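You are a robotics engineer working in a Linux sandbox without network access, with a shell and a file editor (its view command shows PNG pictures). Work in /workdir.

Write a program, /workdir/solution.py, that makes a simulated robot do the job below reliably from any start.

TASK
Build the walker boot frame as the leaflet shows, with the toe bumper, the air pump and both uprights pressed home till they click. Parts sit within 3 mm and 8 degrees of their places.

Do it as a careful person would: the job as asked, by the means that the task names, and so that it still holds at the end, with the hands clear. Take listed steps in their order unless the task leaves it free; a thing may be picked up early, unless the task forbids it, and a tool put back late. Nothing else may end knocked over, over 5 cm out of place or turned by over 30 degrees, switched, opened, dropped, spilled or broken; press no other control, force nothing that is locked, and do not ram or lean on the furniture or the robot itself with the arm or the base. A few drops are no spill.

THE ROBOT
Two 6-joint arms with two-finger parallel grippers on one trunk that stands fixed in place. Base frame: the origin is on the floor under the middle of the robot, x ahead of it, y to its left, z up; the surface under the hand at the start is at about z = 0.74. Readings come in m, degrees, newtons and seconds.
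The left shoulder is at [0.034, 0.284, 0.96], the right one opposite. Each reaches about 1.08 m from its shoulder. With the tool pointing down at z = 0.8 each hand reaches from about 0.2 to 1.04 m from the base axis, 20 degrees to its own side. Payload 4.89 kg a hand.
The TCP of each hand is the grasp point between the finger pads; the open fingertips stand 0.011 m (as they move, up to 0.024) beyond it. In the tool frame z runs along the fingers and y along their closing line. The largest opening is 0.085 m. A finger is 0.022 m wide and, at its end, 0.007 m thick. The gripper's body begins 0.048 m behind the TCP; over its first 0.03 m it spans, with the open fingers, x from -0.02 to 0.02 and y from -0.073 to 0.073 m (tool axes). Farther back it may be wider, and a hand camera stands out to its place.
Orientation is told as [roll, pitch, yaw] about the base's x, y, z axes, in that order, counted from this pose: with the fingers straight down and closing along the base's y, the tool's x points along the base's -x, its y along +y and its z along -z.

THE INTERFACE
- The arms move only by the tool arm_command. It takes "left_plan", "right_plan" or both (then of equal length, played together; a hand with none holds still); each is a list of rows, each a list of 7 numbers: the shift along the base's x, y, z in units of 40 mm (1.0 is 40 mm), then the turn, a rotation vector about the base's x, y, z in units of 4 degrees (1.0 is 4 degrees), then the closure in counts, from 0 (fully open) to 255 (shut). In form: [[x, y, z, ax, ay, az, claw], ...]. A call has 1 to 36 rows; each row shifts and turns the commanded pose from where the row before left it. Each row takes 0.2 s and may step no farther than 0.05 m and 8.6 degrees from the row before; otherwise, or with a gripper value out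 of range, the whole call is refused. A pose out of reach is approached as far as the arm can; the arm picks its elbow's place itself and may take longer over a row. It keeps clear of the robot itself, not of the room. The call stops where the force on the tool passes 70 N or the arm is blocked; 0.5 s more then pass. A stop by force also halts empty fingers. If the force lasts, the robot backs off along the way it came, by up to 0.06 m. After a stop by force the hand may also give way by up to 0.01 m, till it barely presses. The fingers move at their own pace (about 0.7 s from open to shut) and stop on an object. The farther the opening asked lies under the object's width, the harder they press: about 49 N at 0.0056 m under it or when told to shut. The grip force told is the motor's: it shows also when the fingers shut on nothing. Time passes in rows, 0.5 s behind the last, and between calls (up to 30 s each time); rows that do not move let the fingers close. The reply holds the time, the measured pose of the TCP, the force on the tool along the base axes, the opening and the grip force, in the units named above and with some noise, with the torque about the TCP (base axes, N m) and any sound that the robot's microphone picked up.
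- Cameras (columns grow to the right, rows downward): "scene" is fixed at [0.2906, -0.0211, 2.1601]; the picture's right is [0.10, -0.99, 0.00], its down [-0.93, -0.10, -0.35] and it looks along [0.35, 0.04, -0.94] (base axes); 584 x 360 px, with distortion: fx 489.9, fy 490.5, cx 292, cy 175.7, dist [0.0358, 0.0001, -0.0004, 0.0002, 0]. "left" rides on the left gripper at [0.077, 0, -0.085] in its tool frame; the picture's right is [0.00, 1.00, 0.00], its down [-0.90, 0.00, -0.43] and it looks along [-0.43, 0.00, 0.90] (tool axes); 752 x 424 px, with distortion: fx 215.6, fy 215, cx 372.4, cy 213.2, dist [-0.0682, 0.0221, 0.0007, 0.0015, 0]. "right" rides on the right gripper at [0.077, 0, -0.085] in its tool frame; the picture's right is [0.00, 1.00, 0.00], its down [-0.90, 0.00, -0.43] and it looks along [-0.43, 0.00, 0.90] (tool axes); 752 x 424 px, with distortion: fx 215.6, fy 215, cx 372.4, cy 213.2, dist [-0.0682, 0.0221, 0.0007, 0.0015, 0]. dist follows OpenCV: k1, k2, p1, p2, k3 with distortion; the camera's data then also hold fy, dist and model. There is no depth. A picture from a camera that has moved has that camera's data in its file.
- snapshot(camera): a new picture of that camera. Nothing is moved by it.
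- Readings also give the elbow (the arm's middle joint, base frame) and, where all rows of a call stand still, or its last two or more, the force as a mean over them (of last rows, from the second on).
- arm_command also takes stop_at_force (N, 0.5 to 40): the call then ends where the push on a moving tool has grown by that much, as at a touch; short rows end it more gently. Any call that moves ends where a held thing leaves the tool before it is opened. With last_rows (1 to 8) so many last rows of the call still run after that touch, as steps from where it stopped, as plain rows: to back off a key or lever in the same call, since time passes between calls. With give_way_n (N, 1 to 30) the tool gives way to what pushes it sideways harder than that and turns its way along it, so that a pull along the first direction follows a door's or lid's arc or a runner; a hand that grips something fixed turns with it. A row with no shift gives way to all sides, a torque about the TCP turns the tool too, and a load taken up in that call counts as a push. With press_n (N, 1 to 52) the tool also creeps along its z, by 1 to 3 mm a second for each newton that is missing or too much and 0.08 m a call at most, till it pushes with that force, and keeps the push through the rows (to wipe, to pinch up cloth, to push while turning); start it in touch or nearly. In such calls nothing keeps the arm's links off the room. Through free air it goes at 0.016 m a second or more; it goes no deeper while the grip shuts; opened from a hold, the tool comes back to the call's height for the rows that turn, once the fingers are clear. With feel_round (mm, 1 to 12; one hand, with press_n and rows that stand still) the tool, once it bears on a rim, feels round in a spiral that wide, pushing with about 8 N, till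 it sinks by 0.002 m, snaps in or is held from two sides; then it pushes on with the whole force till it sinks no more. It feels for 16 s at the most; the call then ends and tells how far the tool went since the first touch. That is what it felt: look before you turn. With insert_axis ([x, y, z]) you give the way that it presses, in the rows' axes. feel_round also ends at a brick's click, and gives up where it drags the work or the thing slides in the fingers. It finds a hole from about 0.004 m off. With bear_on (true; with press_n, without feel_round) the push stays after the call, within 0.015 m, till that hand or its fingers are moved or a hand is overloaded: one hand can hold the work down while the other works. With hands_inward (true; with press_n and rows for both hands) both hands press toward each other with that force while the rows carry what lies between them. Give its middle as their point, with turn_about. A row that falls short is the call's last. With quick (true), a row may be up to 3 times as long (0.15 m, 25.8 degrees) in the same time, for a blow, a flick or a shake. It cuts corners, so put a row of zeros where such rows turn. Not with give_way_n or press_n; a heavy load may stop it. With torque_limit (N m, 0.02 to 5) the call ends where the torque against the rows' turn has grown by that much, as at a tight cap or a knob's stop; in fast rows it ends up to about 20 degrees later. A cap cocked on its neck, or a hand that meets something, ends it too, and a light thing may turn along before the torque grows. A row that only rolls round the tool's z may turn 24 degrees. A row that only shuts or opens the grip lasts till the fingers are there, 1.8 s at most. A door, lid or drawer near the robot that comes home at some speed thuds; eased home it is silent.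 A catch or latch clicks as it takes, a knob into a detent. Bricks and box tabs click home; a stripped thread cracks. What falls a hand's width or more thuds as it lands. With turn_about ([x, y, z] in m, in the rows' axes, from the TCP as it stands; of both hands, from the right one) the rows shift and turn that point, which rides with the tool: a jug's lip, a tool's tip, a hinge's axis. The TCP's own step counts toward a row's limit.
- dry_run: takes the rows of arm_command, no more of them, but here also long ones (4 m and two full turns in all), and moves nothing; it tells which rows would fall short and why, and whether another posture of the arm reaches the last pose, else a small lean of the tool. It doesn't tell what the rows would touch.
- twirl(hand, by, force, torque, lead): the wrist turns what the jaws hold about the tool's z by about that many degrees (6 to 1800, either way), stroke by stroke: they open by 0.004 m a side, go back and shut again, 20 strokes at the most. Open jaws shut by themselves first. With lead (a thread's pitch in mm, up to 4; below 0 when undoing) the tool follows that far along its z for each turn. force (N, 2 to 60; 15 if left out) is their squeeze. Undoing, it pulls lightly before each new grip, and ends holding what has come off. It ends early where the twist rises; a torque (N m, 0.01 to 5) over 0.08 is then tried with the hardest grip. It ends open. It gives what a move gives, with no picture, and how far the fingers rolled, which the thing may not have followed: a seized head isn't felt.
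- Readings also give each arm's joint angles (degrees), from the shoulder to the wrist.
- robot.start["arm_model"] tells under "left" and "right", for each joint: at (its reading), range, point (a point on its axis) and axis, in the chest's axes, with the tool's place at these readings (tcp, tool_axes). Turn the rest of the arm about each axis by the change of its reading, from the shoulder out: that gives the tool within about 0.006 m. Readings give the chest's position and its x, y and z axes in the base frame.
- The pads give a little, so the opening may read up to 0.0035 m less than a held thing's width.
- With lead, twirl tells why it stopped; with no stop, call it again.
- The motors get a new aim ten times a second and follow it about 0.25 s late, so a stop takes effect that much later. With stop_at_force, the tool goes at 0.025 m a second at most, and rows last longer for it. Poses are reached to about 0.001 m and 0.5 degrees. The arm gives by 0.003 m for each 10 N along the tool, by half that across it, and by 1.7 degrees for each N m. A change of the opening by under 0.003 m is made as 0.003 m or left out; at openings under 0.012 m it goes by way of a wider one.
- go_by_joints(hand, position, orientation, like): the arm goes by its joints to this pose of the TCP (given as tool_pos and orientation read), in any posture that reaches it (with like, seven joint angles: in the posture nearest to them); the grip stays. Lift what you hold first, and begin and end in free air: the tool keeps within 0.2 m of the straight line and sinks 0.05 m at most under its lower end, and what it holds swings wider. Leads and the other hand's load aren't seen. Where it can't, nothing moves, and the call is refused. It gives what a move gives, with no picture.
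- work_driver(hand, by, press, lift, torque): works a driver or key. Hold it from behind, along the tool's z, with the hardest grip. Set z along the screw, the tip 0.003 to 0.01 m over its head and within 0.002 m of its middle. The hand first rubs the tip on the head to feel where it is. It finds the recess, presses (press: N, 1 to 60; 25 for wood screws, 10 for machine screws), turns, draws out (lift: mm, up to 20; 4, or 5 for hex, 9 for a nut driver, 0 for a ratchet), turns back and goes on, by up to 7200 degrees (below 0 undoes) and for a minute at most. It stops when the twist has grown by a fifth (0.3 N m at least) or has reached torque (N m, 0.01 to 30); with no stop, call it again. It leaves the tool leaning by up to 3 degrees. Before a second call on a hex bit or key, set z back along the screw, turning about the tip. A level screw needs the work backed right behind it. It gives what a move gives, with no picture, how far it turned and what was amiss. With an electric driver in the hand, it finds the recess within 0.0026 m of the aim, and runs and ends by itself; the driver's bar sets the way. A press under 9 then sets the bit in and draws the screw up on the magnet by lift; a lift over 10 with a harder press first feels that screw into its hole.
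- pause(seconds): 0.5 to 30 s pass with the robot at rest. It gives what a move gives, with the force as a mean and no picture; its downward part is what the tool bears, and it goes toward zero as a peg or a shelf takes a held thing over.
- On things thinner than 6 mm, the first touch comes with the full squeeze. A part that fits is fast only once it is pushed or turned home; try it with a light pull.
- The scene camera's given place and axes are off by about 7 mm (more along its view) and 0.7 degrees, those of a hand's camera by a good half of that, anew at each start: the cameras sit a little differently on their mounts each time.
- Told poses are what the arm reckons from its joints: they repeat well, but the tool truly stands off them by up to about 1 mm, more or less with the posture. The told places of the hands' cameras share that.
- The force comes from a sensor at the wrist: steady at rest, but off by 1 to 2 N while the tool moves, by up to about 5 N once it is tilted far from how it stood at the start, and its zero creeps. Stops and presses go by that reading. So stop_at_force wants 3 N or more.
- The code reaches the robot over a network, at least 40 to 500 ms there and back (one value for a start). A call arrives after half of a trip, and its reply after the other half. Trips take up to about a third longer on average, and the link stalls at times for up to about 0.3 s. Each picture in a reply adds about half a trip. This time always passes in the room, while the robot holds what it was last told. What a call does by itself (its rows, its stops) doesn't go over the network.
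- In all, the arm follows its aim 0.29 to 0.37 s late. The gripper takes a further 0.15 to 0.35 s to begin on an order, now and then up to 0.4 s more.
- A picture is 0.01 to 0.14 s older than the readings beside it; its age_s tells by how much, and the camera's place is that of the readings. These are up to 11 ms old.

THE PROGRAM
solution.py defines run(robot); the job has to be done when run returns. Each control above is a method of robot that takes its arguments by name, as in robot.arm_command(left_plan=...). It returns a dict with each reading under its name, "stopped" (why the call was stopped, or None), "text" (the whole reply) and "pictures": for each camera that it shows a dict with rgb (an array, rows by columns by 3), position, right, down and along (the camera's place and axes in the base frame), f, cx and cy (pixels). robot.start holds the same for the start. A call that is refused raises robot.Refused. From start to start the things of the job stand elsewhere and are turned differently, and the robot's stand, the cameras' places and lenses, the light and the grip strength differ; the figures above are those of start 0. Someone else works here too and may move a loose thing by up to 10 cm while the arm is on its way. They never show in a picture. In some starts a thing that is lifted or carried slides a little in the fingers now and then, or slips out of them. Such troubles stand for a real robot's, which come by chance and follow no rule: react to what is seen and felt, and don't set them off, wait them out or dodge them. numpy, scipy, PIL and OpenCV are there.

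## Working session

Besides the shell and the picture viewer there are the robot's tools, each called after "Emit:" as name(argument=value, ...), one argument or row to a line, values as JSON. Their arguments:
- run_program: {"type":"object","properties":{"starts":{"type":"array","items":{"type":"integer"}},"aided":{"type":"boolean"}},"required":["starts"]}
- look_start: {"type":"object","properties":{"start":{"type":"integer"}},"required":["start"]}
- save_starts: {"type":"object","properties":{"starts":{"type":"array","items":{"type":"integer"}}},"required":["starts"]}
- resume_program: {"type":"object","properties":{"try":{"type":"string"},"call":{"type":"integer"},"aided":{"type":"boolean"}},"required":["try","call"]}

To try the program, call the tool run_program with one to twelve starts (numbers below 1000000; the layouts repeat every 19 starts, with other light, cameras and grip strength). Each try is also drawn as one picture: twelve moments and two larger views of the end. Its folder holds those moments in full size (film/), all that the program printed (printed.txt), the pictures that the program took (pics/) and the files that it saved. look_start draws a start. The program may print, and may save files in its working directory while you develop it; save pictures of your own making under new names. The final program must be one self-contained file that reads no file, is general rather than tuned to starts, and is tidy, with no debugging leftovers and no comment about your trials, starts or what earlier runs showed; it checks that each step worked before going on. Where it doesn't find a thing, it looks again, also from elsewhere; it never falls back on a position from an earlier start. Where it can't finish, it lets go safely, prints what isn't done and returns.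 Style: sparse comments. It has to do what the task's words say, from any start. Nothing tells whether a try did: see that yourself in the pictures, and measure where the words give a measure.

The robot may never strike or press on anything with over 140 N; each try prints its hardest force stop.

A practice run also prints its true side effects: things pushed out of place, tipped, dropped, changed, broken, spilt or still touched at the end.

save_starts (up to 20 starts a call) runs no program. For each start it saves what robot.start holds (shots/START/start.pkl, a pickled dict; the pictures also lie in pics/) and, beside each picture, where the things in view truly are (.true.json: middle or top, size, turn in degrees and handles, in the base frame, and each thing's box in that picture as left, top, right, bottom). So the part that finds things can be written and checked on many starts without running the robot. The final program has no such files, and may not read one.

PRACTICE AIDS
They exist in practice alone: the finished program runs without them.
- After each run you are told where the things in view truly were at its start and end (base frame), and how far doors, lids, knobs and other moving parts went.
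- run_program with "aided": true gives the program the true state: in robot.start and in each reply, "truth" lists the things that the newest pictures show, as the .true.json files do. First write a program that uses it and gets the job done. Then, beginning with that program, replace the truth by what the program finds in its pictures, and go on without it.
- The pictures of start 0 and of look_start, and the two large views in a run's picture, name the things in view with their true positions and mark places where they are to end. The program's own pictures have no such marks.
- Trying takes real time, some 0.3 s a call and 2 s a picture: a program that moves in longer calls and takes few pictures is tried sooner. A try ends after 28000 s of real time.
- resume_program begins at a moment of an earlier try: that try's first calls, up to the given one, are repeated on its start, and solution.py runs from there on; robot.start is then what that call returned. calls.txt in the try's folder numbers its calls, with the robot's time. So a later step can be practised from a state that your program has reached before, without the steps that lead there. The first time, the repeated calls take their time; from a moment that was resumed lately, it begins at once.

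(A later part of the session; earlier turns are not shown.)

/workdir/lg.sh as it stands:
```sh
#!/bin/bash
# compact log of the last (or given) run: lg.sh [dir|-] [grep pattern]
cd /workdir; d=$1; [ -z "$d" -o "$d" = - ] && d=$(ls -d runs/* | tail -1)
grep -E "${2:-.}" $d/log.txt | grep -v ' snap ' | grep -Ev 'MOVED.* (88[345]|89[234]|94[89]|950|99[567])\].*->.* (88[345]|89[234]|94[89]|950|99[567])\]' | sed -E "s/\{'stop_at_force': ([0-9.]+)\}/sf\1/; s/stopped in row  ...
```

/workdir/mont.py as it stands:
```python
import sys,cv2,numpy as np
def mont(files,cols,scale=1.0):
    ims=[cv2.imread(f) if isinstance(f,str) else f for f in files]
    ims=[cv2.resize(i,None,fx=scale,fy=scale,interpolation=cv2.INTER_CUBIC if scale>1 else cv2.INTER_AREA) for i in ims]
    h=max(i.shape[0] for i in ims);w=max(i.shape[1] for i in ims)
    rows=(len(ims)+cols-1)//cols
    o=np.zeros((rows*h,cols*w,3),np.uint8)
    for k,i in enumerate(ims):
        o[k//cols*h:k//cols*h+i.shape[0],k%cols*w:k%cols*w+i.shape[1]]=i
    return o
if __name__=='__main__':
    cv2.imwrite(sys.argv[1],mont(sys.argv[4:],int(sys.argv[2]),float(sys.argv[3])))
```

```bash
cd /workdir && cat src/d_arm.py; cat full.txt; cat dev.sh; cat build.sh
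```

```text
# ---------------------------------------------------------------- the arms

FULL_OPEN = 85.1
JOINTS = [0, 1, 3, 4, 5, 6]


def counts(opening):
    return int(np.clip(round(255 * (1 - opening / FULL_OPEN)), 0, 255))


def fingertip(opening):
    """How far the fingertips stand beyond the TCP."""
    return np.sqrt(57.5 ** 2 - (opening / 2 - 5.7) ** 2) - 33.0


def finger_boxes(opening):
    tip, inside = fingertip(opening), opening / 2
    boxes = [box((-20, 20), (-30, 30), (-92, -48)), box((-38, 38), (-38, 38), (-165, -92))]
    for s in (-1, 1):
        boxes += [box((-11, 11), (s * inside, s * (inside + 7)), (tip - 7, tip)),
                  box((-13.5, 13.5), (s * inside, s * (inside + 13.5)), (tip - 41, tip - 7)),
                  box((-20, 20), (s * inside, s * (inside + 31)), (tip - 57, tip - 41)),
                  box((-20, 20), (0, s * max(inside + 31, 62)), (-95, tip - 57))]
    return np.array(boxes)


CAMERA_BOXES = np.array([MOUNT @ box((-30, 30), (-8, 42), (-35, 2)), box((-55, -35), (-25, 25), (-127, -80))])


@functools.lru_cache(maxsize=256)
def gripper_boxes(opening):
    return np.concatenate([finger_boxes(opening), CAMERA_BOXES])


class Arm:
    """One arm with its gripper and camera. Poses are kept in the frame that its camera reports."""

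    def __init__(self, rig, name):
        self.rig, self.name = rig, name
        start = rig.reply
        model = start["arm_model"][name]
        chest = frame(np.transpose(start["chest axes"]), np.multiply(start["chest position"], 1000))
        self.rest = np.array(model["at"])[JOINTS]
        self.limits = np.array(model["range"])[JOINTS] + [4, -4]
        self.limits[2, 0] = 14
        self.pivots = carry(chest, np.array(model["point"])[JOINTS] * 1000)
        self.axes = unit(np.array(model["axis"])[JOINTS] @ chest[:3, :3].T)
        axes = Rotation.from_matrix(np.transpose(model["tool_axes"])).as_matrix()
        self.rest_tool = chest @ frame(axes, np.multiply(model["tcp"], 1000))
        self.lens = Lens()
        self.bias, self.scatter, self.zero = np.zeros(6), np.zeros(6), np.zeros(3)
        self.claw = 0
        self.held = None
        self.see(start["pictures"][name])

    def reading(self, key):
        return np.array(self.rig.reply[f"{self.name}_{key}"])

    @property
    def told(self):
        axes = Rotation.from_euler("xyz", self.reading("orientation"), degrees=True).as_matrix()
        return frame(axes * [-1, 1, -1], self.reading("tool_pos") * 1000)

    @property
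    def tool(self):
        return stepped(self.told, self.bias)

    @property
    def joints(self):
        return self.reading("joint angles")[JOINTS]

    @property
    def opening(self):
        return float(self.reading("grip_width")) * 1000

    def see(self, picture):
        view = View(picture, self.lens, finger_boxes(self.opening))
        self.bias = stride(self.told, view.tool)
        return view

    def look(self):
        return self.see(self.rig.robot.snapshot(camera=self.name)["pictures"][self.name])

    def forward(self, joints):
        """The tool's pose, and each joint's pivot and axis."""
        spins = Rotation.from_rotvec(self.axes * (joints - self.rest)[:, None], degrees=True).as_matrix()
        pose, pivots, axes = np.eye(4), [], []
        for spin, pivot, axis in zip(spins, self.pivots, self.axes):
            pivots.append(carry(pose, pivot))
            axes.append(pose[:3, :3] @ axis)
            pose = pose @ frame(spin, pivot - spin @ pivot)
        return pose @ self.rest_tool, np.array(pivots), np.array(axes)

    def within_reach(self, pose):
        """A rough test that spares the solving."""
        return norm(pose[:3, 3] - 300 * pose[:3, 2] - self.pivots[0]) < 1000

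    def solve(self, goal):
        """The joint angles for a pose of the tool, or None where it is out of reach."""
        joints = self.rest.copy()
        across = self.rest_tool[:3, :3].T @ goal[:3, 0]
        joints[5] += heading(across) * np.sign(self.axes[5] @ self.rest_tool[:3, 2])
        for _ in range(25):
            tool, pivots, axes = self.forward(joints)
            miss = stride(tool, goal) * [1, 1, 1, 5, 5, 5]
            if norm(miss) < 0.2:
                joints[5] = (joints[5] + 180) % 360 - 180
                return joints if abs(joints[5]) < self.limits[5, 1] else None
            slopes = np.r_[np.radians(np.cross(axes, tool[:3, 3] - pivots)).T, 5 * axes.T]
            change = np.linalg.solve(slopes.T @ slopes + 0.01 * np.eye(6), slopes.T @ miss)
            joints += change / max(1, abs(change).max() / 25)
            joints[:5] = np.clip(joints[:5], *self.limits[:5].T)
        return None

    def body(self, joints, opening=None, loaded=True):
        """Boxes round the forearm, the wrist, the gripper and what it holds."""
        tool, pivots, _ = self.forward(joints)
        links = [bar(pivots[2], pivots[3], 48, 45), bar(pivots[3], pivots[4], 42, 55),
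                 bar(pivots[4], pivots[5], 42, 55), bar(pivots[5], carry(tool, -160 * Z), 40, 10)]
        boxes = [links, tool @ gripper_boxes(self.opening if opening is None else opening)]
        if self.held and loaded:
            boxes.append(tool @ self.held.grip @ self.held.shape.boxes)
        return np.concatenate(boxes)

    def send(self, strides, **options):
        """Plays rows given in mm and degrees. Returns why they were stopped, or None."""
        rows = [[*(row / [40, 40, 40, 4, 4, 4]).tolist(), self.claw] for row in np.array(strides, float)]
        self.scatter = np.zeros(6)
        for first in range(0, len(rows), 36):
            plan = {f"{self.name}_plan": rows[first:first + 36]}
            try:
                self.rig.reply = self.rig.robot.arm_command(**plan, **options)
            except self.rig.robot.Refused as refusal:
                raise Trouble(f"a move was refused: {refusal}") from refusal
            sounds = str(self.rig.reply.get("heard"))
            self.rig.clicks += sounds.count("snap") - sounds.count("pop")
            if self.rig.reply["stopped"]:
                return self.rig.reply["stopped"]
        return None

    def step(self, by, pace=40.0, **options):
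        by = np.r_[by, np.zeros(6 - len(by))]
        count = int(np.ceil(max(norm(by[:3]) / pace, norm(by[3:]) / 8, 1)))
        return self.send([by / count] * count, **options)

    def move(self, goal, pace=40.0, **options):
        """A straight move. Most of a small miss is chance, so the next move makes up for only a part of it."""
        stopped = self.step(stride(self.tool, goal) + self.scatter, pace, **options)
        if not stopped and apart(self.tool, goal)[0] < 1.5:
            self.scatter = 0.55 * stride(goal, self.tool)
        return stopped

    def tare(self):
        self.zero = self.reading("force")

    @property
    def force(self):
        return self.reading("force") - self.zero

    def lean_on(self, push):
        """One step of the springy arm toward pressing straight down with this force."""
        axes = self.tool[:3, :3]
        by = axes @ np.diag([0.22, 0.22, 0.45]) @ axes.T @ (self.force - push * Z)
        self.step(by * min(1, 6 / norm(by)))

    def bear(self, push):
        for _ in range(14):
            if norm(self.force - push * Z) < 3.5 + 0.1 * push:
                break
            self.lean_on(push)

    def jaws(self, opening):
        """Soft things yield by fits and starts, which may end the call before the fingers are there."""
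        self.claw = counts(opening)
        for _ in range(4):
            if not self.send(np.zeros((3, 6))):
                break

    def raised(self, pose, height):
        """Joint angles above a pose, drawn in toward the shoulder as far as the reach needs it."""
        inward = unit((self.pivots[0] - pose[:3, 3]) * [1, 1, 0])
        for back in range(0, int(height) + 1, 15):
            joints = self.solve(shift(*(back * inward + height * Z)) @ pose)
            if joints is not None:
                return joints
        return None

    def course(self, stations):
        """Joint angles in small steps from station to station."""
        course = [stations[0]]
        for a, b in zip(stations, stations[1:]):
            poses = [self.forward(joints)[0] for joints in np.linspace(a, b, 7)]
            longest = max(max(np.divide(apart(p, q), (40, 7.5))) for p, q in zip(poses, poses[1:]))
            course += list(np.linspace(a, b, int(np.ceil(6.01 * longest)) + 1)[1:])
        return course

    def climb(self, start, end, obstacles):
        """Stations at which a load is lifted only as the things on its way need it, so that it cannot fall far."""
        poses = np.array([self.forward(joints)[0] for joints in np.linspace(start, end, 9)])
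        poses[:, 2, 3] = poses[0, 2, 3]
        height = 15
        for pair in zip(poses, poses[1:]):
            for height in range(height, 400, 20):
                above = [self.raised(pose, height) for pose in pair]
                if all(joints is not None and gap(self.body(joints), obstacles, 30) > 23 for joints in above):
                    break
            yield above[0]

    def ways(self, goal, start, end, obstacles):
        """The stations of several ways to the goal, the lowest first."""
        low, high = sorted((self.tool[2, 3], goal[2, 3]))
        if self.held and goal[2, 3] > low + 100:
            yield [start, *self.climb(start, end, obstacles), end]
        for level in [low, *(high + np.array([0, 30, 60, 110, 170, 240]))]:
            up, down = ([self.raised(pose, height) for height in np.arange(level - pose[2, 3], 5, -60)]
                        for pose in (self.tool, goal))
            yield [start, *up[::-1], *down, end]

    def route(self, goal, obstacles):
        """The lowest course to the goal that keeps clear of the obstacles, or None."""
        start, end = self.joints, self.solve(goal)
        if end is None:
            return None
        ends = [(self.forward(joints)[0][:3, 3], gap(self.body(joints), obstacles)) for joints in (start, end)]

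        def clear(joints, margin):
            place = self.forward(joints)[0][:3, 3]
            wanted = min(margin, *(room - 1 + 0.2 * max(0, norm(place - near) - 60) for near, room in ends))
            return gap(self.body(joints), obstacles, 20) >= wanted

        for margin in (18, 9, 4):
            for stations in self.ways(goal, start, end, obstacles):
                if all(joints is not None for joints in stations):
                    course = self.course(stations)
                    halves = [(a + b) / 2 for a, b in zip(course, course[1:])]
                    if all(clear(joints, margin) for joints in course[1:-1] + halves):
                        return course
        return None

    def travel(self, goal, obstacles):
        course = self.route(goal, obstacles)
        if course is None:
            raise Trouble(f"the {self.name} arm finds no free way")
        poses = [self.forward(joints)[0] for joints in course]
        first, last = stride(poses[0], self.tool), stride(poses[-1], goal)
        poses = [stepped(pose, miss) for pose, miss in zip(poses, np.linspace(first, last, len(poses)))]
        stopped = self.send([stride(a, b) for a, b in zip(poses, poses[1:])])
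        if not stopped and apart(self.tool, goal)[0] > 3:
            stopped = self.move(goal)
        if stopped:
            raise Trouble(f"the {self.name} arm was stopped: {stopped}")


def go(j):
    lib.print=lambda *a: log('!!',*a)
    try:
        j.take_stock(); save(j,'stock')
        j.persist(j.draw_shell,j.shell); save(j,'shell')
        for p in j.steps:
            j.persist(j.fit_part,p); j.shell.shape.colour+=' '+p.shape.colour; save(j,p.name)
    except Trouble as e: log('!! STOPPED',e); print('STOPPED',e); save(j,'')
    log('END'); j.finish(); print('missing',[p.name for p in j.steps if not p.placed])
#!/bin/bash
# usage: dev.sh  (body of def go(j) on stdin)
cd /workdir; cat src/[a-z]_*.py > lib.py; python -m py_compile lib.py
{ echo "import sys; sys.path.insert(0,'/workdir')"; echo "from harness import *"; cat; echo; echo "def run(robot): session(robot,getattr(lib,'Job',Scene),go)"; } > solution.py; python -m py_compile solution.py
#!/bin/bash
# usage: build.sh [tail.py]
cd /workdir; cat src/[a-z]_*.py > lib.py; cat lib.py $@ > solution.py; python -m py_compile solution.py
```

```bash
cd /workdir && cat src/c_vision.py; cat harness.py
```

```text
# ---------------------------------------------------------------- seeing

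MOUNT = shift(77, 0, -84.5) @ turn(Y, -25.5) @ turn(Z, 90)
WORKTOP = np.array([[610, -560], [1140, 620]])

# Against the table's colour: log red/green, log blue/green, tolerance, least and most log brightness.
COLOURS = {
    "green": (-0.81, -0.37, 0.35, -3, 3), "yellow": (0.09, -0.95, 0.40, -3, 3), "red": (0.89, 0.10, 0.40, -3, 3),
    "teal": (-0.85, 0.18, 0.35, -3, 3), "navy": (-0.23, 0.62, 0.20, -3, -0.3), "blue": (-0.52, 0.68, 0.28, -3, 3),
    "brown": (0.15, -0.19, 0.13, -3, 3), "grey": (-0.09, 0.19, 0.13, -1.1, 3), "white": (-0.08, 0.14, 0.10, -0.15, 3),
    "black": (-0.06, 0.16, 0.22, -5, -0.72),
}


def viewpoint(target, distance, side, lean):
    """The tool's pose from which its camera sees the target clear of the fingers."""
    pose = hand_pose((0, 0, 0), side, lean)
    sight = carry(pose @ MOUNT, distance * unit(np.array([0, -0.2, 1])))
    return shift(*(target - sight)) @ pose


class Lens:
    """A camera's departures from its data (mount, focal length, centre, distortion) and its colour cast."""
    SPREAD = np.array([5, 5, 5, 0.5, 0.5, 0.5, 0.003, 0.7, 0.7, 0.003])

    def __init__(self):
        self.errors = np.zeros(10)
        self.tints = []


class View:
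    """A hand camera's picture with the geometry that goes with it."""

    def __init__(self, picture, lens, fingers):
        self.picture, self.lens = picture, lens
        self.rgb = cv2.GaussianBlur(picture["rgb"].astype(np.float32), (0, 0), 0.6)
        self.grooves = cv2.morphologyEx(self.rgb.mean(2), cv2.MORPH_BLACKHAT, np.ones((5, 5)))
        axes = Rotation.from_matrix(np.transpose([picture[key] for key in ("right", "down", "along")]))
        self.told = frame(axes.as_matrix(), np.multiply(picture["position"], 1000))
        self.tool = self.told @ inv(MOUNT)
        self.fingers = self.tool @ fingers
        self.tones = self.table_tones()

    @property
    def eye(self):
        return carry(self.told, self.lens.errors[:3])

    def project(self, points, errors=None):
        errors = self.lens.errors if errors is None else errors
        local = carry(inv(nudged(self.told, errors[:6])), points)
        x, y = (local[..., i] / np.maximum(local[..., 2], 1e-3) for i in (0, 1))
        k1, k2, p1, p2, _ = self.picture["dist"]
        r = x * x + y * y
        gain = 1 + r * (k1 + errors[9] + r * k2)
        flat = np.stack([x * gain + 2 * p1 * x * y + p2 * (r + 2 * x * x),
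                         y * gain + 2 * p2 * x * y + p1 * (r + 2 * y * y)], -1)
        focal = np.array([self.picture["f"], self.picture["fy"]]) * (1 + errors[6])
        centre = np.array([self.picture["cx"], self.picture["cy"]]) - 0.5
        return np.clip(flat * focal + centre + errors[7:9], -1e4, 1e4)

    def inside(self, pixels, margin):
        return ((pixels > margin) & (pixels < np.subtract(self.rgb.shape[1::-1], 1 + margin))).all(-1)

    def open_to(self, points, blockers=(), slack=2.0):
        """Which points the camera has a free sight of."""
        free = self.inside(self.project(points), 2)
        boxes = np.concatenate([self.fingers, np.reshape(blockers, (-1, 4, 4))])
        free[free] = ~hidden(self.eye, points[free], boxes, slack)
        return free

    def table_tones(self):
        """Each pixel's two hue figures and its brightness, counted from those of the table."""
        logs = np.log(self.rgb + 8)
        tones = np.dstack([logs[..., 0] - logs[..., 1], logs[..., 2] - logs[..., 1], logs.mean(2)])
        points = grid(WORKTOP + [[20, 80], [-40, -60]], 10, TABLE).reshape(-1, 3)
        column, row = self.project(points[self.open_to(points)]).astype(int).T
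        seen = tones[row, column]
        if len(seen) > 1500 or not self.lens.tints:
            counts, *bins = np.histogram2d(*seen[:, :2].T, 80, [[-0.4, 0.4], [-0.6, 0.2]])
            peak = np.unravel_index(cv2.GaussianBlur(counts, (0, 0), 1.5).argmax(), counts.shape)
            self.lens.tints.append([bins[i][peak[i]] + 0.005 for i in (0, 1)])
        tint = np.median(self.lens.tints[-9:], 0)
        table = seen[norm(seen[:, :2] - tint, axis=1) < 0.06, 2]
        return tones - np.float32([*tint, np.median(table) if len(table) > 20 else 5.0])

    def likeness(self, shape, points):
        """From -1 where the picture is unlike the shape's colours at these points to 1 where it is like them."""
        tones = cv2.remap(self.tones, np.float32(self.project(points)), None, cv2.INTER_LINEAR)
        best = -1
        for red, blue, tolerance, least, most in map(COLOURS.get, shape.colour.split()):
            hue = 3 * (1 - np.hypot(tones[..., 0] - red, tones[..., 1] - blue) / tolerance)
            light = 8 * np.minimum(tones[..., 2] - least, most - tones[..., 2])
            best = np.clip(np.minimum(hue, light), best, 1)
        return best

    def tinge(self, shape, pose, blockers):
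        """How well the colour within the shape's outline suits it."""
        points = carry(pose, shape.core)
        points = points[self.open_to(points, blockers)]
        return self.likeness(shape, points[None]).mean() if len(points) else 0.0


def grid(corners, cell, z):
    xs, ys = (np.arange(corners[0][i], corners[1][i], cell) for i in (0, 1))
    return np.stack(np.meshgrid(xs, ys, [z], indexing="ij"), -1)[:, :, 0]


def trace(view, shape, pose, blockers, reach):
    """The shape's visible edge points, the picture's edges near them, their normals and their weights."""
    points, axes = carry(pose, shape.edges[:, :3]), pose[:3, :3]
    first, second, widths = shape.edges[:, 6:9], shape.edges[:, 9:12], shape.edges[:, 12:]
    sight = view.eye - points
    scale = view.picture["f"] / norm(sight, axis=1)
    facing = np.stack([(side @ axes.T * unit(sight)).sum(1) for side in (first, second)], 1)
    crease = ((first * second).sum(1) < 0.6) & ((facing * widths).min(1) * scale > 3)
    shown = np.where(widths[:, 0] > 0, (facing.prod(1) <= 0) | crease, facing[:, 0] > 0.25)
    pixels = view.project(points)
    along = view.project(points + 0.1 * shape.edges[:, 3:6] @ axes.T) - pixels
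    shown &= view.inside(pixels, reach + 4) & (norm(along, axis=1) > 0.03 * scale)
    own = pose @ shape.boxes if len(shape.solids) > 1 else np.empty((0, 4, 4))
    shown[shown] = view.open_to(points[shown], np.concatenate([blockers, own]))
    points, pixels, along = points[shown], pixels[shown], unit(along[shown])
    across = along[:, ::-1] * [1, -1]
    if not len(points):
        return points, pixels, across, np.zeros(0)
    offsets = np.arange(-reach - 1.5, reach + 1.6, 0.5)
    lines = pixels[:, None] + across[:, None] * offsets[:, None]
    profile = np.mean([cv2.remap(view.rgb, np.float32(lines + k * along[:, None]), None, cv2.INTER_CUBIC)
                       for k in (-1, 0, 1)], 0)
    depth = cv2.remap(view.grooves, np.float32(lines[:, 1:-1]), None, cv2.INTER_CUBIC).clip(0)
    slope = np.where(widths[shown, 1:] < 0, 0.6 * depth, norm(profile[:, 2:] - profile[:, :-2], axis=2))
    offsets = offsets[2:-2]
    before, here, after = slope[:, :-2], slope[:, 1:-1], slope[:, 2:]
    merit = ((here > before) & (here >= after)) * np.sqrt(here) * np.exp(-0.8 * (offsets / reach) ** 2)
    best = np.arange(len(points)), merit.argmax(1)
    before, here, after = before[best], here[best], after[best]
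    found = offsets[best[1]] + np.clip(0.25 * (before - after) / np.minimum(before - 2 * here + after, -1e-6), -1, 1)
    weights = (merit[best] > 0) * here ** 2 / (here ** 2 + 36)
    return points, pixels + across * found[:, None], across, weights


class Fit:
    """A shape's pose, free to move about a pivot by about 'spread', and how well the pictures bear it out.

    A seventh figure in 'spread' lets the shape's width along the pivot's y depart from 'squash'."""

    def __init__(self, shape, pose, spread, blockers, pivot=None, squash=1.0):
        self.shape, self.first, self.blockers, self.squash = shape, pose, blockers, squash
        self.spread = np.r_[spread, 1e-6][:7]
        self.pivot = shift(*carry(pose, shape.middle)) if pivot is None else pivot
        self.change = np.zeros(7)
        self.support = self.latest = 0.0
        self.seen = 0

    def drawn(self, change):
        narrowing = np.diag([1, self.squash + change[6], 1, 1])
        return nudged(self.pivot, change[:6]) @ narrowing @ inv(self.pivot) @ self.first

    @property
    def pose(self):
        return nudged(self.pivot, self.change[:6]) @ inv(self.pivot) @ self.first


def adjust(fit, views, reaches=(5, 3, 1.5, 1.5), lens=None, guesses=None):
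    """Moves the shape onto the edges in the views; given a lens, corrects that as well.

    'guesses' holds a pose for each view, by which the first round finds its edges."""
    spread = np.concatenate([fit.spread] + [Lens.SPREAD] * bool(lens))
    for reach in reaches:
        traces = []
        for view in views:
            pose = guesses[view] if guesses else fit.drawn(fit.change)
            points, *rest = trace(view, fit.shape, pose, fit.blockers, reach)
            traces.append((view, carry(inv(pose), points), *rest))
        widest, guesses = 20 if guesses else reach / 2, None

        def misses(values):
            drawn, errors = fit.drawn(values), values[7:] if lens else None
            return np.concatenate([((view.project(carry(drawn, points), errors) - pixels) * across).sum(1)
                                   for view, points, pixels, across, _ in traces])

        values = np.concatenate([fit.change] + ([lens.errors] if lens else []))
        weights = np.concatenate([entry[-1] for entry in traces])
        miss = misses(values)
        slopes = np.array([misses(values + 0.01 * step) - miss for step in np.diag(spread)]).T * 100
        step = np.zeros(len(values))
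        for width in np.geomspace(widest, max(0.3, reach / 6), 6):
            trust = 6 * weights / (1 + ((miss + slopes @ step) / width) ** 2)
            normal = slopes.T * trust @ slopes + np.eye(len(values))
            step = -np.linalg.solve(normal, slopes.T * trust @ miss + values / spread)
        values = values + step * spread
        fit.change, fit.seen = values[:7], len(weights)
        borne, count = weights * (abs(miss + slopes @ step) < 0.8), len(traces[-1][-1])
        fit.support, fit.latest = borne.sum() / max(fit.seen, 1), borne[fit.seen - count:].sum() / max(count, 1)
        if lens:
            lens.errors = values[7:]
    return fit


def hopped(fit, views, hops, spread):
    """The best fit that can be reached by hops of these sizes, as edges close together may trap a plain one."""
    pivot, steps = fit.pivot, [step for step in np.diag(hops) if step.any()]
    for _ in range(5):
        starts = [nudged(pivot, by) @ inv(pivot) @ fit.pose for by in (np.zeros(6), *steps, *-np.array(steps))]
        better = max((adjust(Fit(fit.shape, start, spread, fit.blockers, pivot, fit.squash), views, (5, 3, 1.5))
                      for start in starts), key=lambda entry: entry.support)
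        if better.support < fit.support + 0.03:
            break
        fit = better
    return fit


def follow(fit, view):
    """Fits a held part. A slide between the pads is taken only where it suits the picture clearly better."""
    best = hopped(adjust(fit, [view]), [view], (4, 0, 4, 0, 7, 0), (3, 0.1, 3, 0.1, 5, 0.1, 0.01))
    return best if best.support > max(0.55, fit.support + 0.04 + 6 / (fit.seen + 1)) else fit


def stencil(view, shape, pose, centre, cell, radius):
    """The shape as seen on a level plane round 'centre': positive within its outline, negative just outside."""
    mask = np.zeros((2 * radius + 1,) * 2, np.uint8)
    for solid in shape.solids:
        rays = carry(pose, solid) - view.eye
        flat = view.eye[:2] + rays[..., :2] * (centre[2] - view.eye[2]) / np.minimum(rays[..., 2:], -1)
        cells = np.int32(((flat - centre[:2]) / cell + radius)[..., ::-1] * 16)
        walls = np.stack([cells[:-1], np.roll(cells[:-1], 1, 1), np.roll(cells[1:], 1, 1), cells[1:]], 2)
        for face in (cells[0], cells[-1], *walls.reshape(-1, 4, 2)):
            cv2.fillPoly(mask, [face], 1, shift=4)
    border = cv2.dilate(mask, cv2.getStructuringElement(cv2.MORPH_ELLIPSE, (7, 7))) - mask
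    inner = mask * 2.0 - cv2.erode(mask, np.ones((7, 7)))
    return np.float32(inner / max(inner.sum(), 1) - border / max(border.sum(), 1)) / 2


def spot(view, shape, rest, blockers, corners, count=3):
    """Likely poses, with their scores, of a shape that lies as in 'rest' but for its place and heading."""
    level = carry(rest, shape.middle)[2]
    length, width = np.sort(np.ptp(carry(rest, shape.points), axis=0)[:2])[::-1]
    cell = np.clip(length / 70, 1.2, 6)
    radius = int((0.55 * length + 1.2 * np.ptp(carry(rest, shape.points)[:, 2])) / cell) + 5
    corners = np.clip(np.clip(corners, *WORKTOP), view.eye[:2] - 420, view.eye[:2] + 420)
    points = grid(corners + np.array([[-1], [1]]) * radius * cell, cell, level)
    rough = points[::3, ::3]
    free = view.open_to(rough.reshape(-1, 3), blockers).reshape(rough.shape[:2])
    evidence = view.likeness(shape, points)
    evidence *= cv2.resize(np.float32(free), evidence.shape[::-1])
    near, wide = (cv2.GaussianBlur(evidence, (0, 0), share * width / cell) for share in (0.3, 0.9))
    peaks = np.where(near > -0.2, near - 0.7 * wide, 0)[radius:-radius, radius:-radius]

    def best_near(at, yaws, slack):
        low = np.maximum(np.subtract(at, slack), radius)
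        high = np.minimum(np.add(at, slack + 1), np.subtract(evidence.shape, radius))
        window = evidence[low[0] - radius:high[0] + radius, low[1] - radius:high[1] + radius]
        results = []
        for yaw in yaws:
            kernel = stencil(view, shape, lying(points[at], yaw), points[at], cell, radius)
            scores = cv2.matchTemplate(window, kernel, cv2.TM_CCORR)
            results.append((scores.max(), tuple(low + np.unravel_index(scores.argmax(), scores.shape)), yaw))
        return max(results)

    def lying(place, yaw):
        return shift(*place) @ turn(Z, yaw) @ shift(*-carry(rest, shape.middle)) @ rest

    found = []
    pitch = np.degrees(8 * cell / length)
    for _ in range(count):
        if not peaks.size or peaks.max() < 0.15:
            break
        peak = np.unravel_index(peaks.argmax(), peaks.shape)
        cv2.circle(peaks, (int(peak[1]), int(peak[0])), int(0.6 * length / cell), 0, -1)
        yaws = np.arange(0, shape.repeat, pitch)
        _, at, yaw = best_near(tuple(np.add(peak, radius)), yaws, int(0.45 * length / cell))
        for around in (yaw, yaw + 180)[:1 + (shape.repeat > 180)]:
            fine = around + np.linspace(-1.5, 1.5, 13) * pitch if len(yaws) > 1 else yaws
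            score, place, exact = best_near(at, fine, 8)
            found.append((score, lying(points[place], exact)))
    return sorted(found, key=lambda entry: -entry[0])


class Shadow:
    """A view cast onto the table round a place: above zero where it shows the shape's colour, zero where unsure."""

    def __init__(self, view, shape, known, place, half, cell):
        self.eye, self.shape, self.corner, self.cell = view.eye, shape, place[:2] - half, cell
        self.points = grid([self.corner, place[:2] + half], cell, TABLE)
        rough = self.points[::2, ::2]
        free = view.open_to(rough.reshape(-1, 3), known).reshape(rough.shape[:2])
        free &= ((rough[..., :2] > WORKTOP[0] - 15) & (rough[..., :2] < WORKTOP[1] + 90)).all(2)
        self.map = view.likeness(shape, self.points)
        self.map *= cv2.resize(np.float32(free), self.map.shape[::-1])
        width = np.sort(shape.size)[1] / cell
        near, wide = (cv2.GaussianBlur(np.maximum(self.map, 0), (0, 0), share * width) for share in (0.25, 1.0))
        self.blots = near - wide

    def cells(self, points):
        rays = points - self.eye
        flat = self.eye[:2] + rays[:, :2] * (TABLE - self.eye[2]) / np.minimum(rays[:, 2:], -1)
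        return np.float32((flat - self.corner) / self.cell)[:, ::-1]

    def peaks(self, count):
        """The places on the table behind the likeliest patches of colour."""
        blots = self.blots.copy()
        for _ in range(count):
            row, column = map(int, np.unravel_index(blots.argmax(), blots.shape))
            if blots[row, column] > 0.2:
                yield self.points[row, column]
            cv2.circle(blots, (column, row), int(0.7 * self.shape.size.max() / self.cell), 0, -1)

    def overlap(self, pose):
        mask = np.zeros(self.map.shape, np.uint8)
        outline = cv2.convexHull(self.cells(carry(pose, self.shape.solids[0].reshape(-1, 3))))
        cv2.fillConvexPoly(mask, np.int32(np.clip(outline, -2000, 2000) * 16), 1, shift=4)
        return cv2.mean(self.map, mask)[0] * cv2.countNonZero(mask)


def outlined(shape, shadows, eye, place):
    """Poses, on the line from the eye to the place, whose outlines best cover the colour in all the shadows."""
    def cover(pose):
        return sum(shadow.overlap(pose) for shadow in shadows)

    def climb(pose):
        best = cover(pose)
        for size in (16, 8, 4, 2, 1):
            before = None
            while best != before:
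                before = best
                for by in size * steps:
                    moved = stepped(pose @ shift(*shape.middle), by) @ shift(*-shape.middle)
                    best, pose = max((best, pose), (cover(moved), moved), key=lambda entry: entry[0])
        return best, pose

    steps = np.vstack([np.eye(6), -np.eye(6)]) * np.repeat([1, 110 / shape.size.max()], 3)
    line = place + np.arange(2, 250, 3)[:, None] * (eye - place) / (eye[2] - place[2])
    agreement = sum(cv2.remap(shadow.blots, shadow.cells(line)[None], None, cv2.INTER_LINEAR) for shadow in shadows)
    centre = shift(*line[agreement.argmax()])
    starts = []
    for side in (np.eye(4), turn(X, 90), turn(Y, 90)):
        poses = [centre @ turn(Z, yaw) @ side @ shift(*-shape.middle) for yaw in range(0, 360, 12)]
        starts += [max(poses[first:first + 15], key=cover) for first in (0, 15)]
    return [pose for _, pose in sorted(map(climb, starts), key=lambda entry: -entry[0])[:4]]


"""Dev harness: logs calls and fits, checkpoints the job for resume_program."""
import os, sys, pickle, time, glob, traceback
import numpy as np
import lib
from lib import *
np.set_printoptions(precision=2, suppress=True, linewidth=200)
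TRUTH={}; RESUMED=[0]; LOG=None; REC=[]; CALLS=[0]; JOB=[None]; PIC=[0]
def log(*a):
    print(*a,file=LOG,flush=True)
def f(v,n=1): return '['+' '.join(f'{x:.{n}f}' for x in np.ravel(v))+']'
def pp(P): return f(P[:3,3])+f(Rotation.from_matrix(P[:3,:3]).as_euler('xyz',degrees=True))
def short(t):
    if not t: return ''
    return 'TOUCH' if 'changed by as much' in t else 'LEFT-TOOL' if 'left the tool' in t else t
def oth(r,h):
    F=r[('right' if h=='left' else 'left')+'_force']
    return 'other'+f(F,0) if norm(F)>7 else ''
class Spy:
    def __init__(s,r): s.r=r; s.start=r.start; s.Refused=r.Refused; s.truth={}
    def note(s,T,cam,pic):
        j=JOB[0]; held=[a for a in j.arms if a.held]
        for t in T:
            c=np.array(t['centre'])*1000; first=t['name'] not in s.truth; L=s.truth.setdefault(t['name'],[])
            h=[a for a in held if norm(carry(a.tool@a.held.grip,a.held.shape.middle)-c)<45 and a.held.name.split()[-2 if a.held.name.split()[-1] in('wedge','guide') else -1] in t['name']]
            if h:
                a=h[0]; log(f'   truth held {t["name"]} in tool {f(carry(inv(a.tool),c))} mine {f(carry(a.held.grip,a.held.shape.middle))} yaw{t["yaw"]} tilt{t["tilt"]}')
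            elif all(norm(k-c)>2.5 for k in L):
                L.append(c)
                if CALLS[0]>45 or RESUMED[0]: log(f'   truth AT {t["name"]} {f(c,1)} {t["yaw"]:.0f}/{t["tilt"]:.0f}')
        TRUTH[CALLS[0]]=T
    def __getattr__(s,name):
        fn=getattr(s.r,name)
        def call(**k):
            CALLS[0]+=1
            r=fn(**k)
            if name=='snapshot':
                PIC[0]+=1
                for p in r['pictures'].values(): p['n']=CALLS[0]
                log(f'#{CALLS[0]} snap {k["camera"]}')
                if r.get('truth'): s.note(r['truth'],k['camera'],r['pictures'][k['camera']])
                return r
            o={a:b for a,b in k.items() if 'plan' not in a}
            for h in('left','right'):
                if h+'_plan' in k or name=='pause':
                    R=np.array(k.get(h+'_plan',[[0]*7]))
                    extra={a:b for a,b in r.items() if a not in s.start and 'mean' not in a and a!='truth' and 'allow' not in a and 'stopped in' not in a and 'so far' not in a}
                    log(f'#{CALLS[0]} t{r["t"]:.1f} {h[0].upper()} n{len(R)} {f(R[:,:3].sum(0)*40)}{f(R[:,3:6].sum(0)*4,0)} c{int(R[-1,6])} {o or ""} -> {f(np.array(r[h+"_tool_pos"])*1000)} F{f(r[h+"_force"])} T{f(r[h+"_torque"],2)} w{r[h+"_grip_width"]*1000:.1f} g{r[h+"_grasp_force"]:.1f} {short(r["stopped"])} {extra or ""} {oth(r,h)}')
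            return r
        return call
_adjust=lib.adjust
def name_of(shape):
    j=JOB[0]
    for p in (j.parts if j else []):
        if p.shape is shape: return p.name
    return 'insole%.2f'%(shape.size[1]/92) if shape.colour=='navy' else '?'
def spy_adjust(fits,views,*a,**k):
    r=_adjust(fits,views,*a,**k)
    caller=sys._getframe(1).f_code.co_name
    if caller not in('find','<listcomp>','<genexpr>','follow'): record(caller.replace('check_',''),[fits],views)
    return r
def record(caller,fits,views):
    if 1:
        for t in fits:
            log(f'   fit[{caller}] {name_of(t.shape)} v{[v.picture.get("n") for v in views]} sup{t.support:.2f} n{t.seen} tinge{views[-1].tinge(t.shape,t.drawn(t.change),t.blockers):.2f} d{f(t.change,2)} {pp(t.pose)}')
            for v in views:
                REC.append(dict(n=v.picture.get('n'),name=name_of(t.shape),pose=t.drawn(t.change),rigid=t.pose,squash=t.squash,first=t.first,spread=t.spread,pivot=t.pivot,blockers=t.blockers,errors=v.lens.errors.copy(),tints=list(v.lens.tints[-9:]),fingers=v.fingers,caller=caller,meta={a:b for a,b in v.picture.items() if a!='rgb'}))
lib.adjust=spy_adjust
_follow=lib.follow
def spy_follow(fit,view):
    r=_follow(fit,view); record(sys._getframe(1).f_code.co_name.replace('check_',''),[fit],[view])
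    if r is not fit: record('SLID',[r],[view]); log('   slid by',f(stride(inv(view.tool)@fit.first@inv(fit.first)@fit.pivot,inv(view.tool)@r.pose@inv(fit.first)@fit.pivot)))
    return r
lib.follow=spy_follow
lib.print=lambda *a: (log('!!',*a),print(*a))
_find=lib.Scene.find
def spy_find(self,part,views,*a,**k):
    ok=_find(self,part,views,*a,**k)
    log(f'   find {part.name} v{[v.picture.get("n") for v in views]} {pp(part.pose) if ok else None}')
    return ok
lib.Scene.find=spy_find
def spy(name,show=lambda r:r):
    fn=getattr(lib.Job,name,None)
    if fn is None: return
    def w(self,*a,**k):
        t=time.process_time(); tag=' '.join(x.name if hasattr(x,'name') else pp(x.tool) if isinstance(x,Hold) else '' for x in a)
        log('>>',name,tag); r=fn(self,*a,**k)
        if show: log('<<',name,show(r))
        return r
    setattr(lib.Job,name,w)
for n in('pick','relay','steady','aim','aim_from_aside','fit_part','put_down','recover','secure','locate','search','retrieve','lay_aside','pat_down','check_shell','drag'): spy(n,None)
spy('shell_place',pp); spy('slide_in'); spy('press_home'); spy('seated'); spy('work_out',lambda t:f'{pp(t.pose)} sup{t.support:.2f} n{t.seen}')
_wo=lib.Job.work_out
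def work_out(self,part,views,eye,place):
    fit=_wo(self,part,views,eye,place); os.makedirs('/workdir/fallen',exist_ok=True)
    k=part.name.split()[-2 if part.name.split()[-1] in('wedge','guide') else -1]
    T=[t for v in views for t in TRUTH.get(v.picture.get('n'),[]) if k in t['name'] and (k!='upright' or 'tip' not in t['name'])]
    pickle.dump(dict(state=state(self),part=self.parts.index(part),eye=eye,place=place,truth=T,pose=fit.pose,support=fit.support,
        views=[(v.picture,v.lens is self.left.lens,v.fingers) for v in views]),open('/workdir/fallen/%d_%s_%d.pkl'%(time.time(),k,CALLS[0]),'wb'))
    return fit
lib.Job.work_out=work_out
def key(r): return '%.2f_%.4f_%.4f'%(r['t'],r['left_tool_pos'][0],r['right_tool_pos'][1])
def state(job):
    return dict(reply={a:b for a,b in job.reply.items() if a!='pictures'},start=job.first,calls=CALLS[0],parts=[{a:b for a,b in vars(p).items() if a in('pose','grip','placed','rest','hold','slant','home','last_seen')} for p in job.parts],
      arms=[dict(errors=a.lens.errors,tints=a.lens.tints,bias=a.bias,claw=a.claw,held=job.parts.index(a.held) if a.held else None) for a in job.arms],
      rest={a:b for a,b in vars(job).items() if isinstance(b,(bool,float,int,np.ndarray))})
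def save(job,label):
    if label: job.left.send(np.zeros((1,6)))
    S=state(job)
    if not label: return pickle.dump(S,open('crash.pkl','wb'))
    os.makedirs('/workdir/ckpt',exist_ok=True)
    pickle.dump(S,open('/workdir/ckpt/'+key(job.reply)+'.pkl','wb'))
    log(f'== checkpoint {label} call {CALLS[0]}')
def begin(robot,cls):
    global LOG
    LOG=open('log.txt','w'); spy=Spy(robot); CALLS[0]=0; REC.clear()
    if robot.start['t']>0:
        RESUMED[0]=1; k=np.array(key(robot.start).split('_'),float)
        fn=max((n for n in glob.glob('/workdir/ckpt/*.pkl') if (abs(np.array(n[14:-4].split('_'),float)-k)<[.35,.002,.002]).all()),key=os.path.getmtime)
        S=pickle.load(open(fn,'rb')); spy.start=S['start']; job=cls(spy); job.reply=robot.start; CALLS[0]=S['calls']
        for p,d in zip(job.parts,S['parts']): vars(p).update(d)
        for a,d in zip(job.arms,S['arms']):
            a.lens.errors,a.lens.tints,a.bias,a.claw=d['errors'],d['tints'],d['bias'],d['claw']; a.held=job.parts[d['held']] if d['held'] is not None else None
        vars(job).update(S['rest'])
        for p in job.parts:
            if p.home is None and p.pose is not None: p.home=p.settled()
            if p.placed: job.shell.shape.colour+=' '+p.shape.colour
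    else: job=cls(spy)
    job.first={a:b for a,b in spy.start.items()}; JOB[0]=job
    return job
def session(robot,cls,fn):
    job=begin(robot,cls); t=time.process_time()
    try: fn(job)
    except Exception: log(traceback.format_exc()); print(traceback.format_exc()[-120:]); save(job,'')
    pickle.dump(REC,open('fits.pkl','wb')); log('cpu',time.process_time()-t)
```

```bash
cd /workdir && ls runs | tail -20; W=170 ./lg.sh runs/044_start1038 '.' | head -60; cat fv.py; cat off.py
```

```text
038_start1029
038_start1031
038_start1032
039_start1026
040_start1026
041_start1032
042_start1033
042_start1034
042_start1035
042_start1036
042_start1037
042_start1038
042_start1040
042_start1041
042_start1042
042_start1043
042_start1044
042_start1045
043_start1021
044_start1038
>> shell_place 
<< shell_place [895.0 80.0 740.0][0 0.0 -78.0]
>> pick left shell [-47.0 -61.0 97.4][180.0 0 180.0] 
#45 t127.3 L n19 [139.6 225.4 -10.5][-9 31 -133] c138 -> [844.0 105.5 887.6] F[-0.2 0.3 0.1] w38.9 g0.1 
 truth AT boot shell [1009.0 107.0 788.0] -94/0
 truth AT foam insole [719.0 -97.0 762.0] -90/0
 truth AT green heel wedge [788.0 461.0 744.0] -98/0
 truth AT yellow heel wedge [896.0 475.0 744.0] -87/0
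 truth AT red heel wedge [682.0 438.0 744.0] -71/0
 truth AT wide strap guide [706.0 -288.0 754.0] -105/0
 truth AT narrow strap guide [813.0 -238.0 754.0] -97/0
 truth AT upright tip [998.0 -167.0 752.0] -115/0
 truth AT wide strap guide [767.0 -292.0 754.0] -86/0
 truth AT narrow strap guide [863.0 -285.0 754.0] -98/0
 truth AT upright tip [962.0 -340.0 752.0] -83/0
 truth AT toe bumper [845.0 -147.0 758.0] -87/0
 truth AT air pump [905.0 326.0 757.0] -96/0
 truth AT boot upright [683.0 184.0 761.0] 0/90
 truth AT boot upright [759.0 184.0 761.0] 0/90
 truth AT boot parts board [720.0 36.0 749.0] -90/0
 fit[refit] shell v[46] sup0.08 n410 tinge-0.53 d[0.34 -0.36 -0.22 -0.02 0.03 0.35 0] [914.7 73.9 739.8][0 0 -75.7]
!! Trouble: the shell is not where it was.
>> recover 
#47 t128.8 L n1 [0 0.0 30.0] c138 -> [843.9 105.3 917.1] F[-0.3 0.1 -0.1] w38.9 g0.0 
>> check_shell 
#48 t132.1 L n12 [-2.3 -43.0 165.9][-6 -11 86] c75 -> [841.4 62.4 1083.6] F[-0.7 0.6 -0.8] w60.9 g0.1 
#50 t135.3 L n10 [35.7 75.8 -1.1][-2 1 -70] c75 -> [877.8 138.5 1081.9] F[-1.2 0.6 0] w60.9 g0.0 
 fit[refit] shell v[49, 51] sup0.12 n925 tinge-0.45 d[-1.29 -1.42 0.26 -0.03 -0.05 -0.75 0] [913.2 72.8 740.3][0 0 -76.8]
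>> locate shell 
#52 t138.4 L n9 [4.2 -63.3 -138.0][1 -1 60] c75 -> [881.2 74.7 944.0] F[-0.6 0.3 0.1] w60.9 g0.1 
 find shell v[53] None
#54 t140.1 L n1 [-14.0 -4.5 0.2] c75 -> [867.6 71.1 945.3] F[-0.8 0.7 0.1] w60.9 g0.0 
 find shell v[55] [1014.2 102.5 731.9][-0.7 -0.4 -93.6]
>> shell_place 
<< shell_place [895.0 80.0 740.0][0 0.0 -78.0]
>> pick left shell [-47.0 -70.8 86.4][180.0 30.0 -90.0] 
#56 t142.9 L n4 [79.3 84.2 -75.9][-1 -19 -3] c33 -> [946.7 155.1 868.6] F[-2.2 0.8 -0.1] w74.8 g0.1 
 fit[refit] shell v[57] sup0.64 n462 tinge0.98 d[4.31 0.35 -5.73 -0.34 0.45 -0.07 0] [1018.7 102.9 734.3][-0.4 -0.4 -93.7]
#58 t145.3 L n1 [4.5 0.2 -30.2][0 -1 0] c33 sf5 -> [951.4 155.3 838.5] F[-2.2 0.4 -0.7] w74.8 g0.1 
 fit[refit] shell v[57, 59] sup0.30 n748 tinge1.00 d[0.24 0.53 -2.92 0.32 1.35 0.72 0] [1018.2 104.0 737.1][-1.4 0.2 -93.0]
#60 t147.4 L n1 [-0.1 -0.1 -16.9] c33 sf5 -> [951.2 155.2 821.1] F[-1.9 0.4 -0.4] w74.8 g0.0 
#61 t150.1 L n3 [0 0.0 0] c105 -> [951.4 156.0 824.8] F[-3.9 1.7 4.4] w58.0 g42.5 
#62 t151.1 L n1 [0 0.0 3.0] c105 -> [951.3 155.7 824.8] F[-0.3 1.9 0.4] w58.0 g42.0 
#63 t154.3 L n12 [-135.6 -44.3 4.2][0 -0 16] c105 -> [815.4 110.7 829.2] F[-1.8 0.6 -5.0] w58.0 g42.7 
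#64 t155.3 L n1 [0 0.0 -3.0] c105 -> [814.9 110.2 825.8] F[-2.0 0.3 -4.8] w58.0 g42.6 
#65 t157.1 L n3 [0 0.0 0] c33 -> [815.8 110.4 826.1] F[-2.3 0.4 -0.3] w74.5 g0.0 
#66 t158.3 L n2 [0 0.0 55.0] c33 -> [815.5 110.5 880.9] F[-1.7 0.8 -0.8] w74.5 g0.1 
 truth AT boot shell [886.0 77.0 788.0] -78/0
 fit[refit] shell v[67] sup0.40 n491 tinge0.92 d[-0.85 -2.01 -2.40 -0.70 2.09 -0.58 0] [891.4 75.9 737.6][-2.2 -0.3 -78.8]
Traceback (most recent call last):
 File "/workdir/harness.py", line 132, in session
 try: fn(job)
 ~~^^^^^
 File "solution.py", line 19, in go
 j.persist(j.draw_shell,j.shell); save(j,'shell')
 ~~~~~~~~~^^^^^^^^^^^^^^^^^^^^^^
 File "/workdir/lib.py", line 1846, in persist
 self.secure(self.post(part))
 ~~~~~~~~~^^^^^^
 File "/workdir/lib.py", line 1624, in post
"""fv.py [run|-] size cols n[:name][:raw|full] ...  -> v/a.png with fit overlays"""
import sys,pickle,glob,re,cv2,numpy as np
from lib import *
from mont import mont
import lib
class R: start=pickle.load(open('/workdir/shots/0/start.pkl','rb'))
J=getattr(lib,'Job',Scene)(R); SH={p.name:p.shape for p in J.parts}
def rundir(a): return sorted(glob.glob('/workdir/runs/*'))[-1] if a=='-' else glob.glob('/workdir/runs/'+a+('*' if '_' not in a else ''))[0]
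def load(d):
    snaps=[int(l.split()[0][1:]) for l in open(d+'/log.txt') if re.match(r'#\d+ snap',l)]
    files=[f for f in sorted(glob.glob(d+'/pics/*.png'),key=lambda f:int(f.split('/')[-1].split('_')[0])) if not f.split('/')[-1].startswith('000')]
    files=files[len(files)-len(snaps):]
    return dict(zip(snaps,files)),pickle.load(open(d+'/fits.pkl','rb'))
def view(files,r):
    L=Lens(); L.errors=r['errors']; L.tints=list(r['tints'])
    v=View(dict(r['meta'],rgb=cv2.imread(files[r['n']])[:,:,::-1]),L,finger_boxes(85)); v.fingers=r['fingers']; return v
def draw(v,recs,size,raw=False,full=False,pad=14):
    U=np.vstack([v.project(carry(r['pose'],SH[r['name']].points)) for r in recs])
    lo=np.clip(U.min(0)-pad,0,[740,412]).astype(int);hi=np.clip(U.max(0)+pad,lo+10,[752,424]).astype(int)
    if full: lo,hi=np.array([150,0]),np.array([600,424])
    k=size/max(hi-lo)
    im=cv2.resize(np.ascontiguousarray(v.picture['rgb'][lo[1]:hi[1],lo[0]:hi[0],::-1]),None,fx=k,fy=k,interpolation=cv2.INTER_CUBIC)
    for r in [] if raw else recs:
        pts,px,n,w=trace(v,SH[r['name']],r['pose'],r['blockers'],1.5)
        for u,q,ww in zip(v.project(pts),px,w):
            cv2.circle(im,tuple(np.round((u-lo+.5)*k-.5).astype(int).tolist()),1,(0,0,255) if ww<.4 or norm(u-q)>.8 else (0,255,0),-1)
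    return im
if __name__=='__main__':
    d=rundir(sys.argv[1]); files,REC=load(d); ims=[]
    for a in sys.argv[4:]:
        t=a.split(':'); n=int(t[0]); names=[x for x in t[1:] if x not in('raw','full')]
        recs={r['name']:r for r in REC if r['n']==n and (not names or any(x in r['name'] for x in names))}
        if recs: im=draw(view(files,list(recs.values())[0]),list(recs.values()),int(sys.argv[2]),'raw' in t,'full' in t)
        else: im=cv2.imread(files[n]); im=cv2.resize(im,None,fx=int(sys.argv[2])/752,fy=int(sys.argv[2])/752,interpolation=cv2.INTER_AREA)
        cv2.putText(im,str(n),(2,12),0,.45,(0,255,255),1); ims.append(im)
    cv2.imwrite('/workdir/v/a.png',mont(ims,int(sys.argv[3])))
"""Offline Job from a checkpoint."""
import pickle,glob,os,numpy as np,lib
from lib import *
np.set_printoptions(precision=1,suppress=True,linewidth=200)
def load(fn=None,t=None):
    if isinstance(fn,dict): S=fn
    else:
        fs=sorted(glob.glob('/workdir/ckpt/*.pkl'),key=os.path.getmtime)
        if t is not None: fs=[f for f in fs if abs(float(f[14:].split('_')[0])-t)<1]
        S=pickle.load(open(fn or fs[-1],'rb'))
    class R: start=S['start']
    j=Job(R); j.reply=S.get('reply',j.reply)
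    for p,d in zip(j.parts,S['parts']): vars(p).update(d)
    for a,d in zip(j.arms,S['arms']):
        a.lens.errors,a.lens.tints,a.bias,a.claw=d['errors'],d['tints'],d['bias'],d['claw']; a.held=j.parts[d['held']] if d['held'] is not None else None
    vars(j).update(S['rest'])
    for p in j.parts:
        if p.home is None and p.pose is not None: p.home=p.settled()
    return j
import json
def layout(n):
    """Job with true poses of saved start n."""
    class R: start=pickle.load(open(f'/workdir/shots/{n}/start.pkl','rb'))
    j=Job(R); j.surveyed=True; T={}
    for f in glob.glob(f'/workdir/shots/{n}/pics/*.true.json'):
        d=json.load(open(f)); d=d if isinstance(d,list) else d.get('things') or list(d.values())[0]
        for t in d: T[t['name'],tuple(np.round(t['centre'],3))]=t
    for t in T.values():
        k=[k for k in('shell','insole','green','yellow','red','tip','upright','wide','narrow','bumper','pump','board','leaflet') if k in t['name']]
        if not k: continue
        k=k[0]; c=np.array(t['centre'])*1000
        p=[p for p in j.parts if k in p.name and p.pose is None]
        if not p: continue
        p=p[0]; s=p.shape
        if k=='upright': p.pose=shift(*c)@turn(Z,t['yaw']+90)@shift(-107.5)
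        elif k=='leaflet': p.pose=shift(c[0],c[1],740)@turn(Z,t['yaw'])@shift(0,-84)
        else: p.pose=shift(c[0],c[1],758 if k=='insole' else 740)@turn(Z,t['yaw'])@shift(-s.middle[0]*(k in('insole','green','yellow','red')))
        p.home=p.pose
    if j.board.pose[:3,0]@(j.insole.middle-j.board.middle)<0: j.board.pose=j.board.pose@turn(Z,180)
    return j
```

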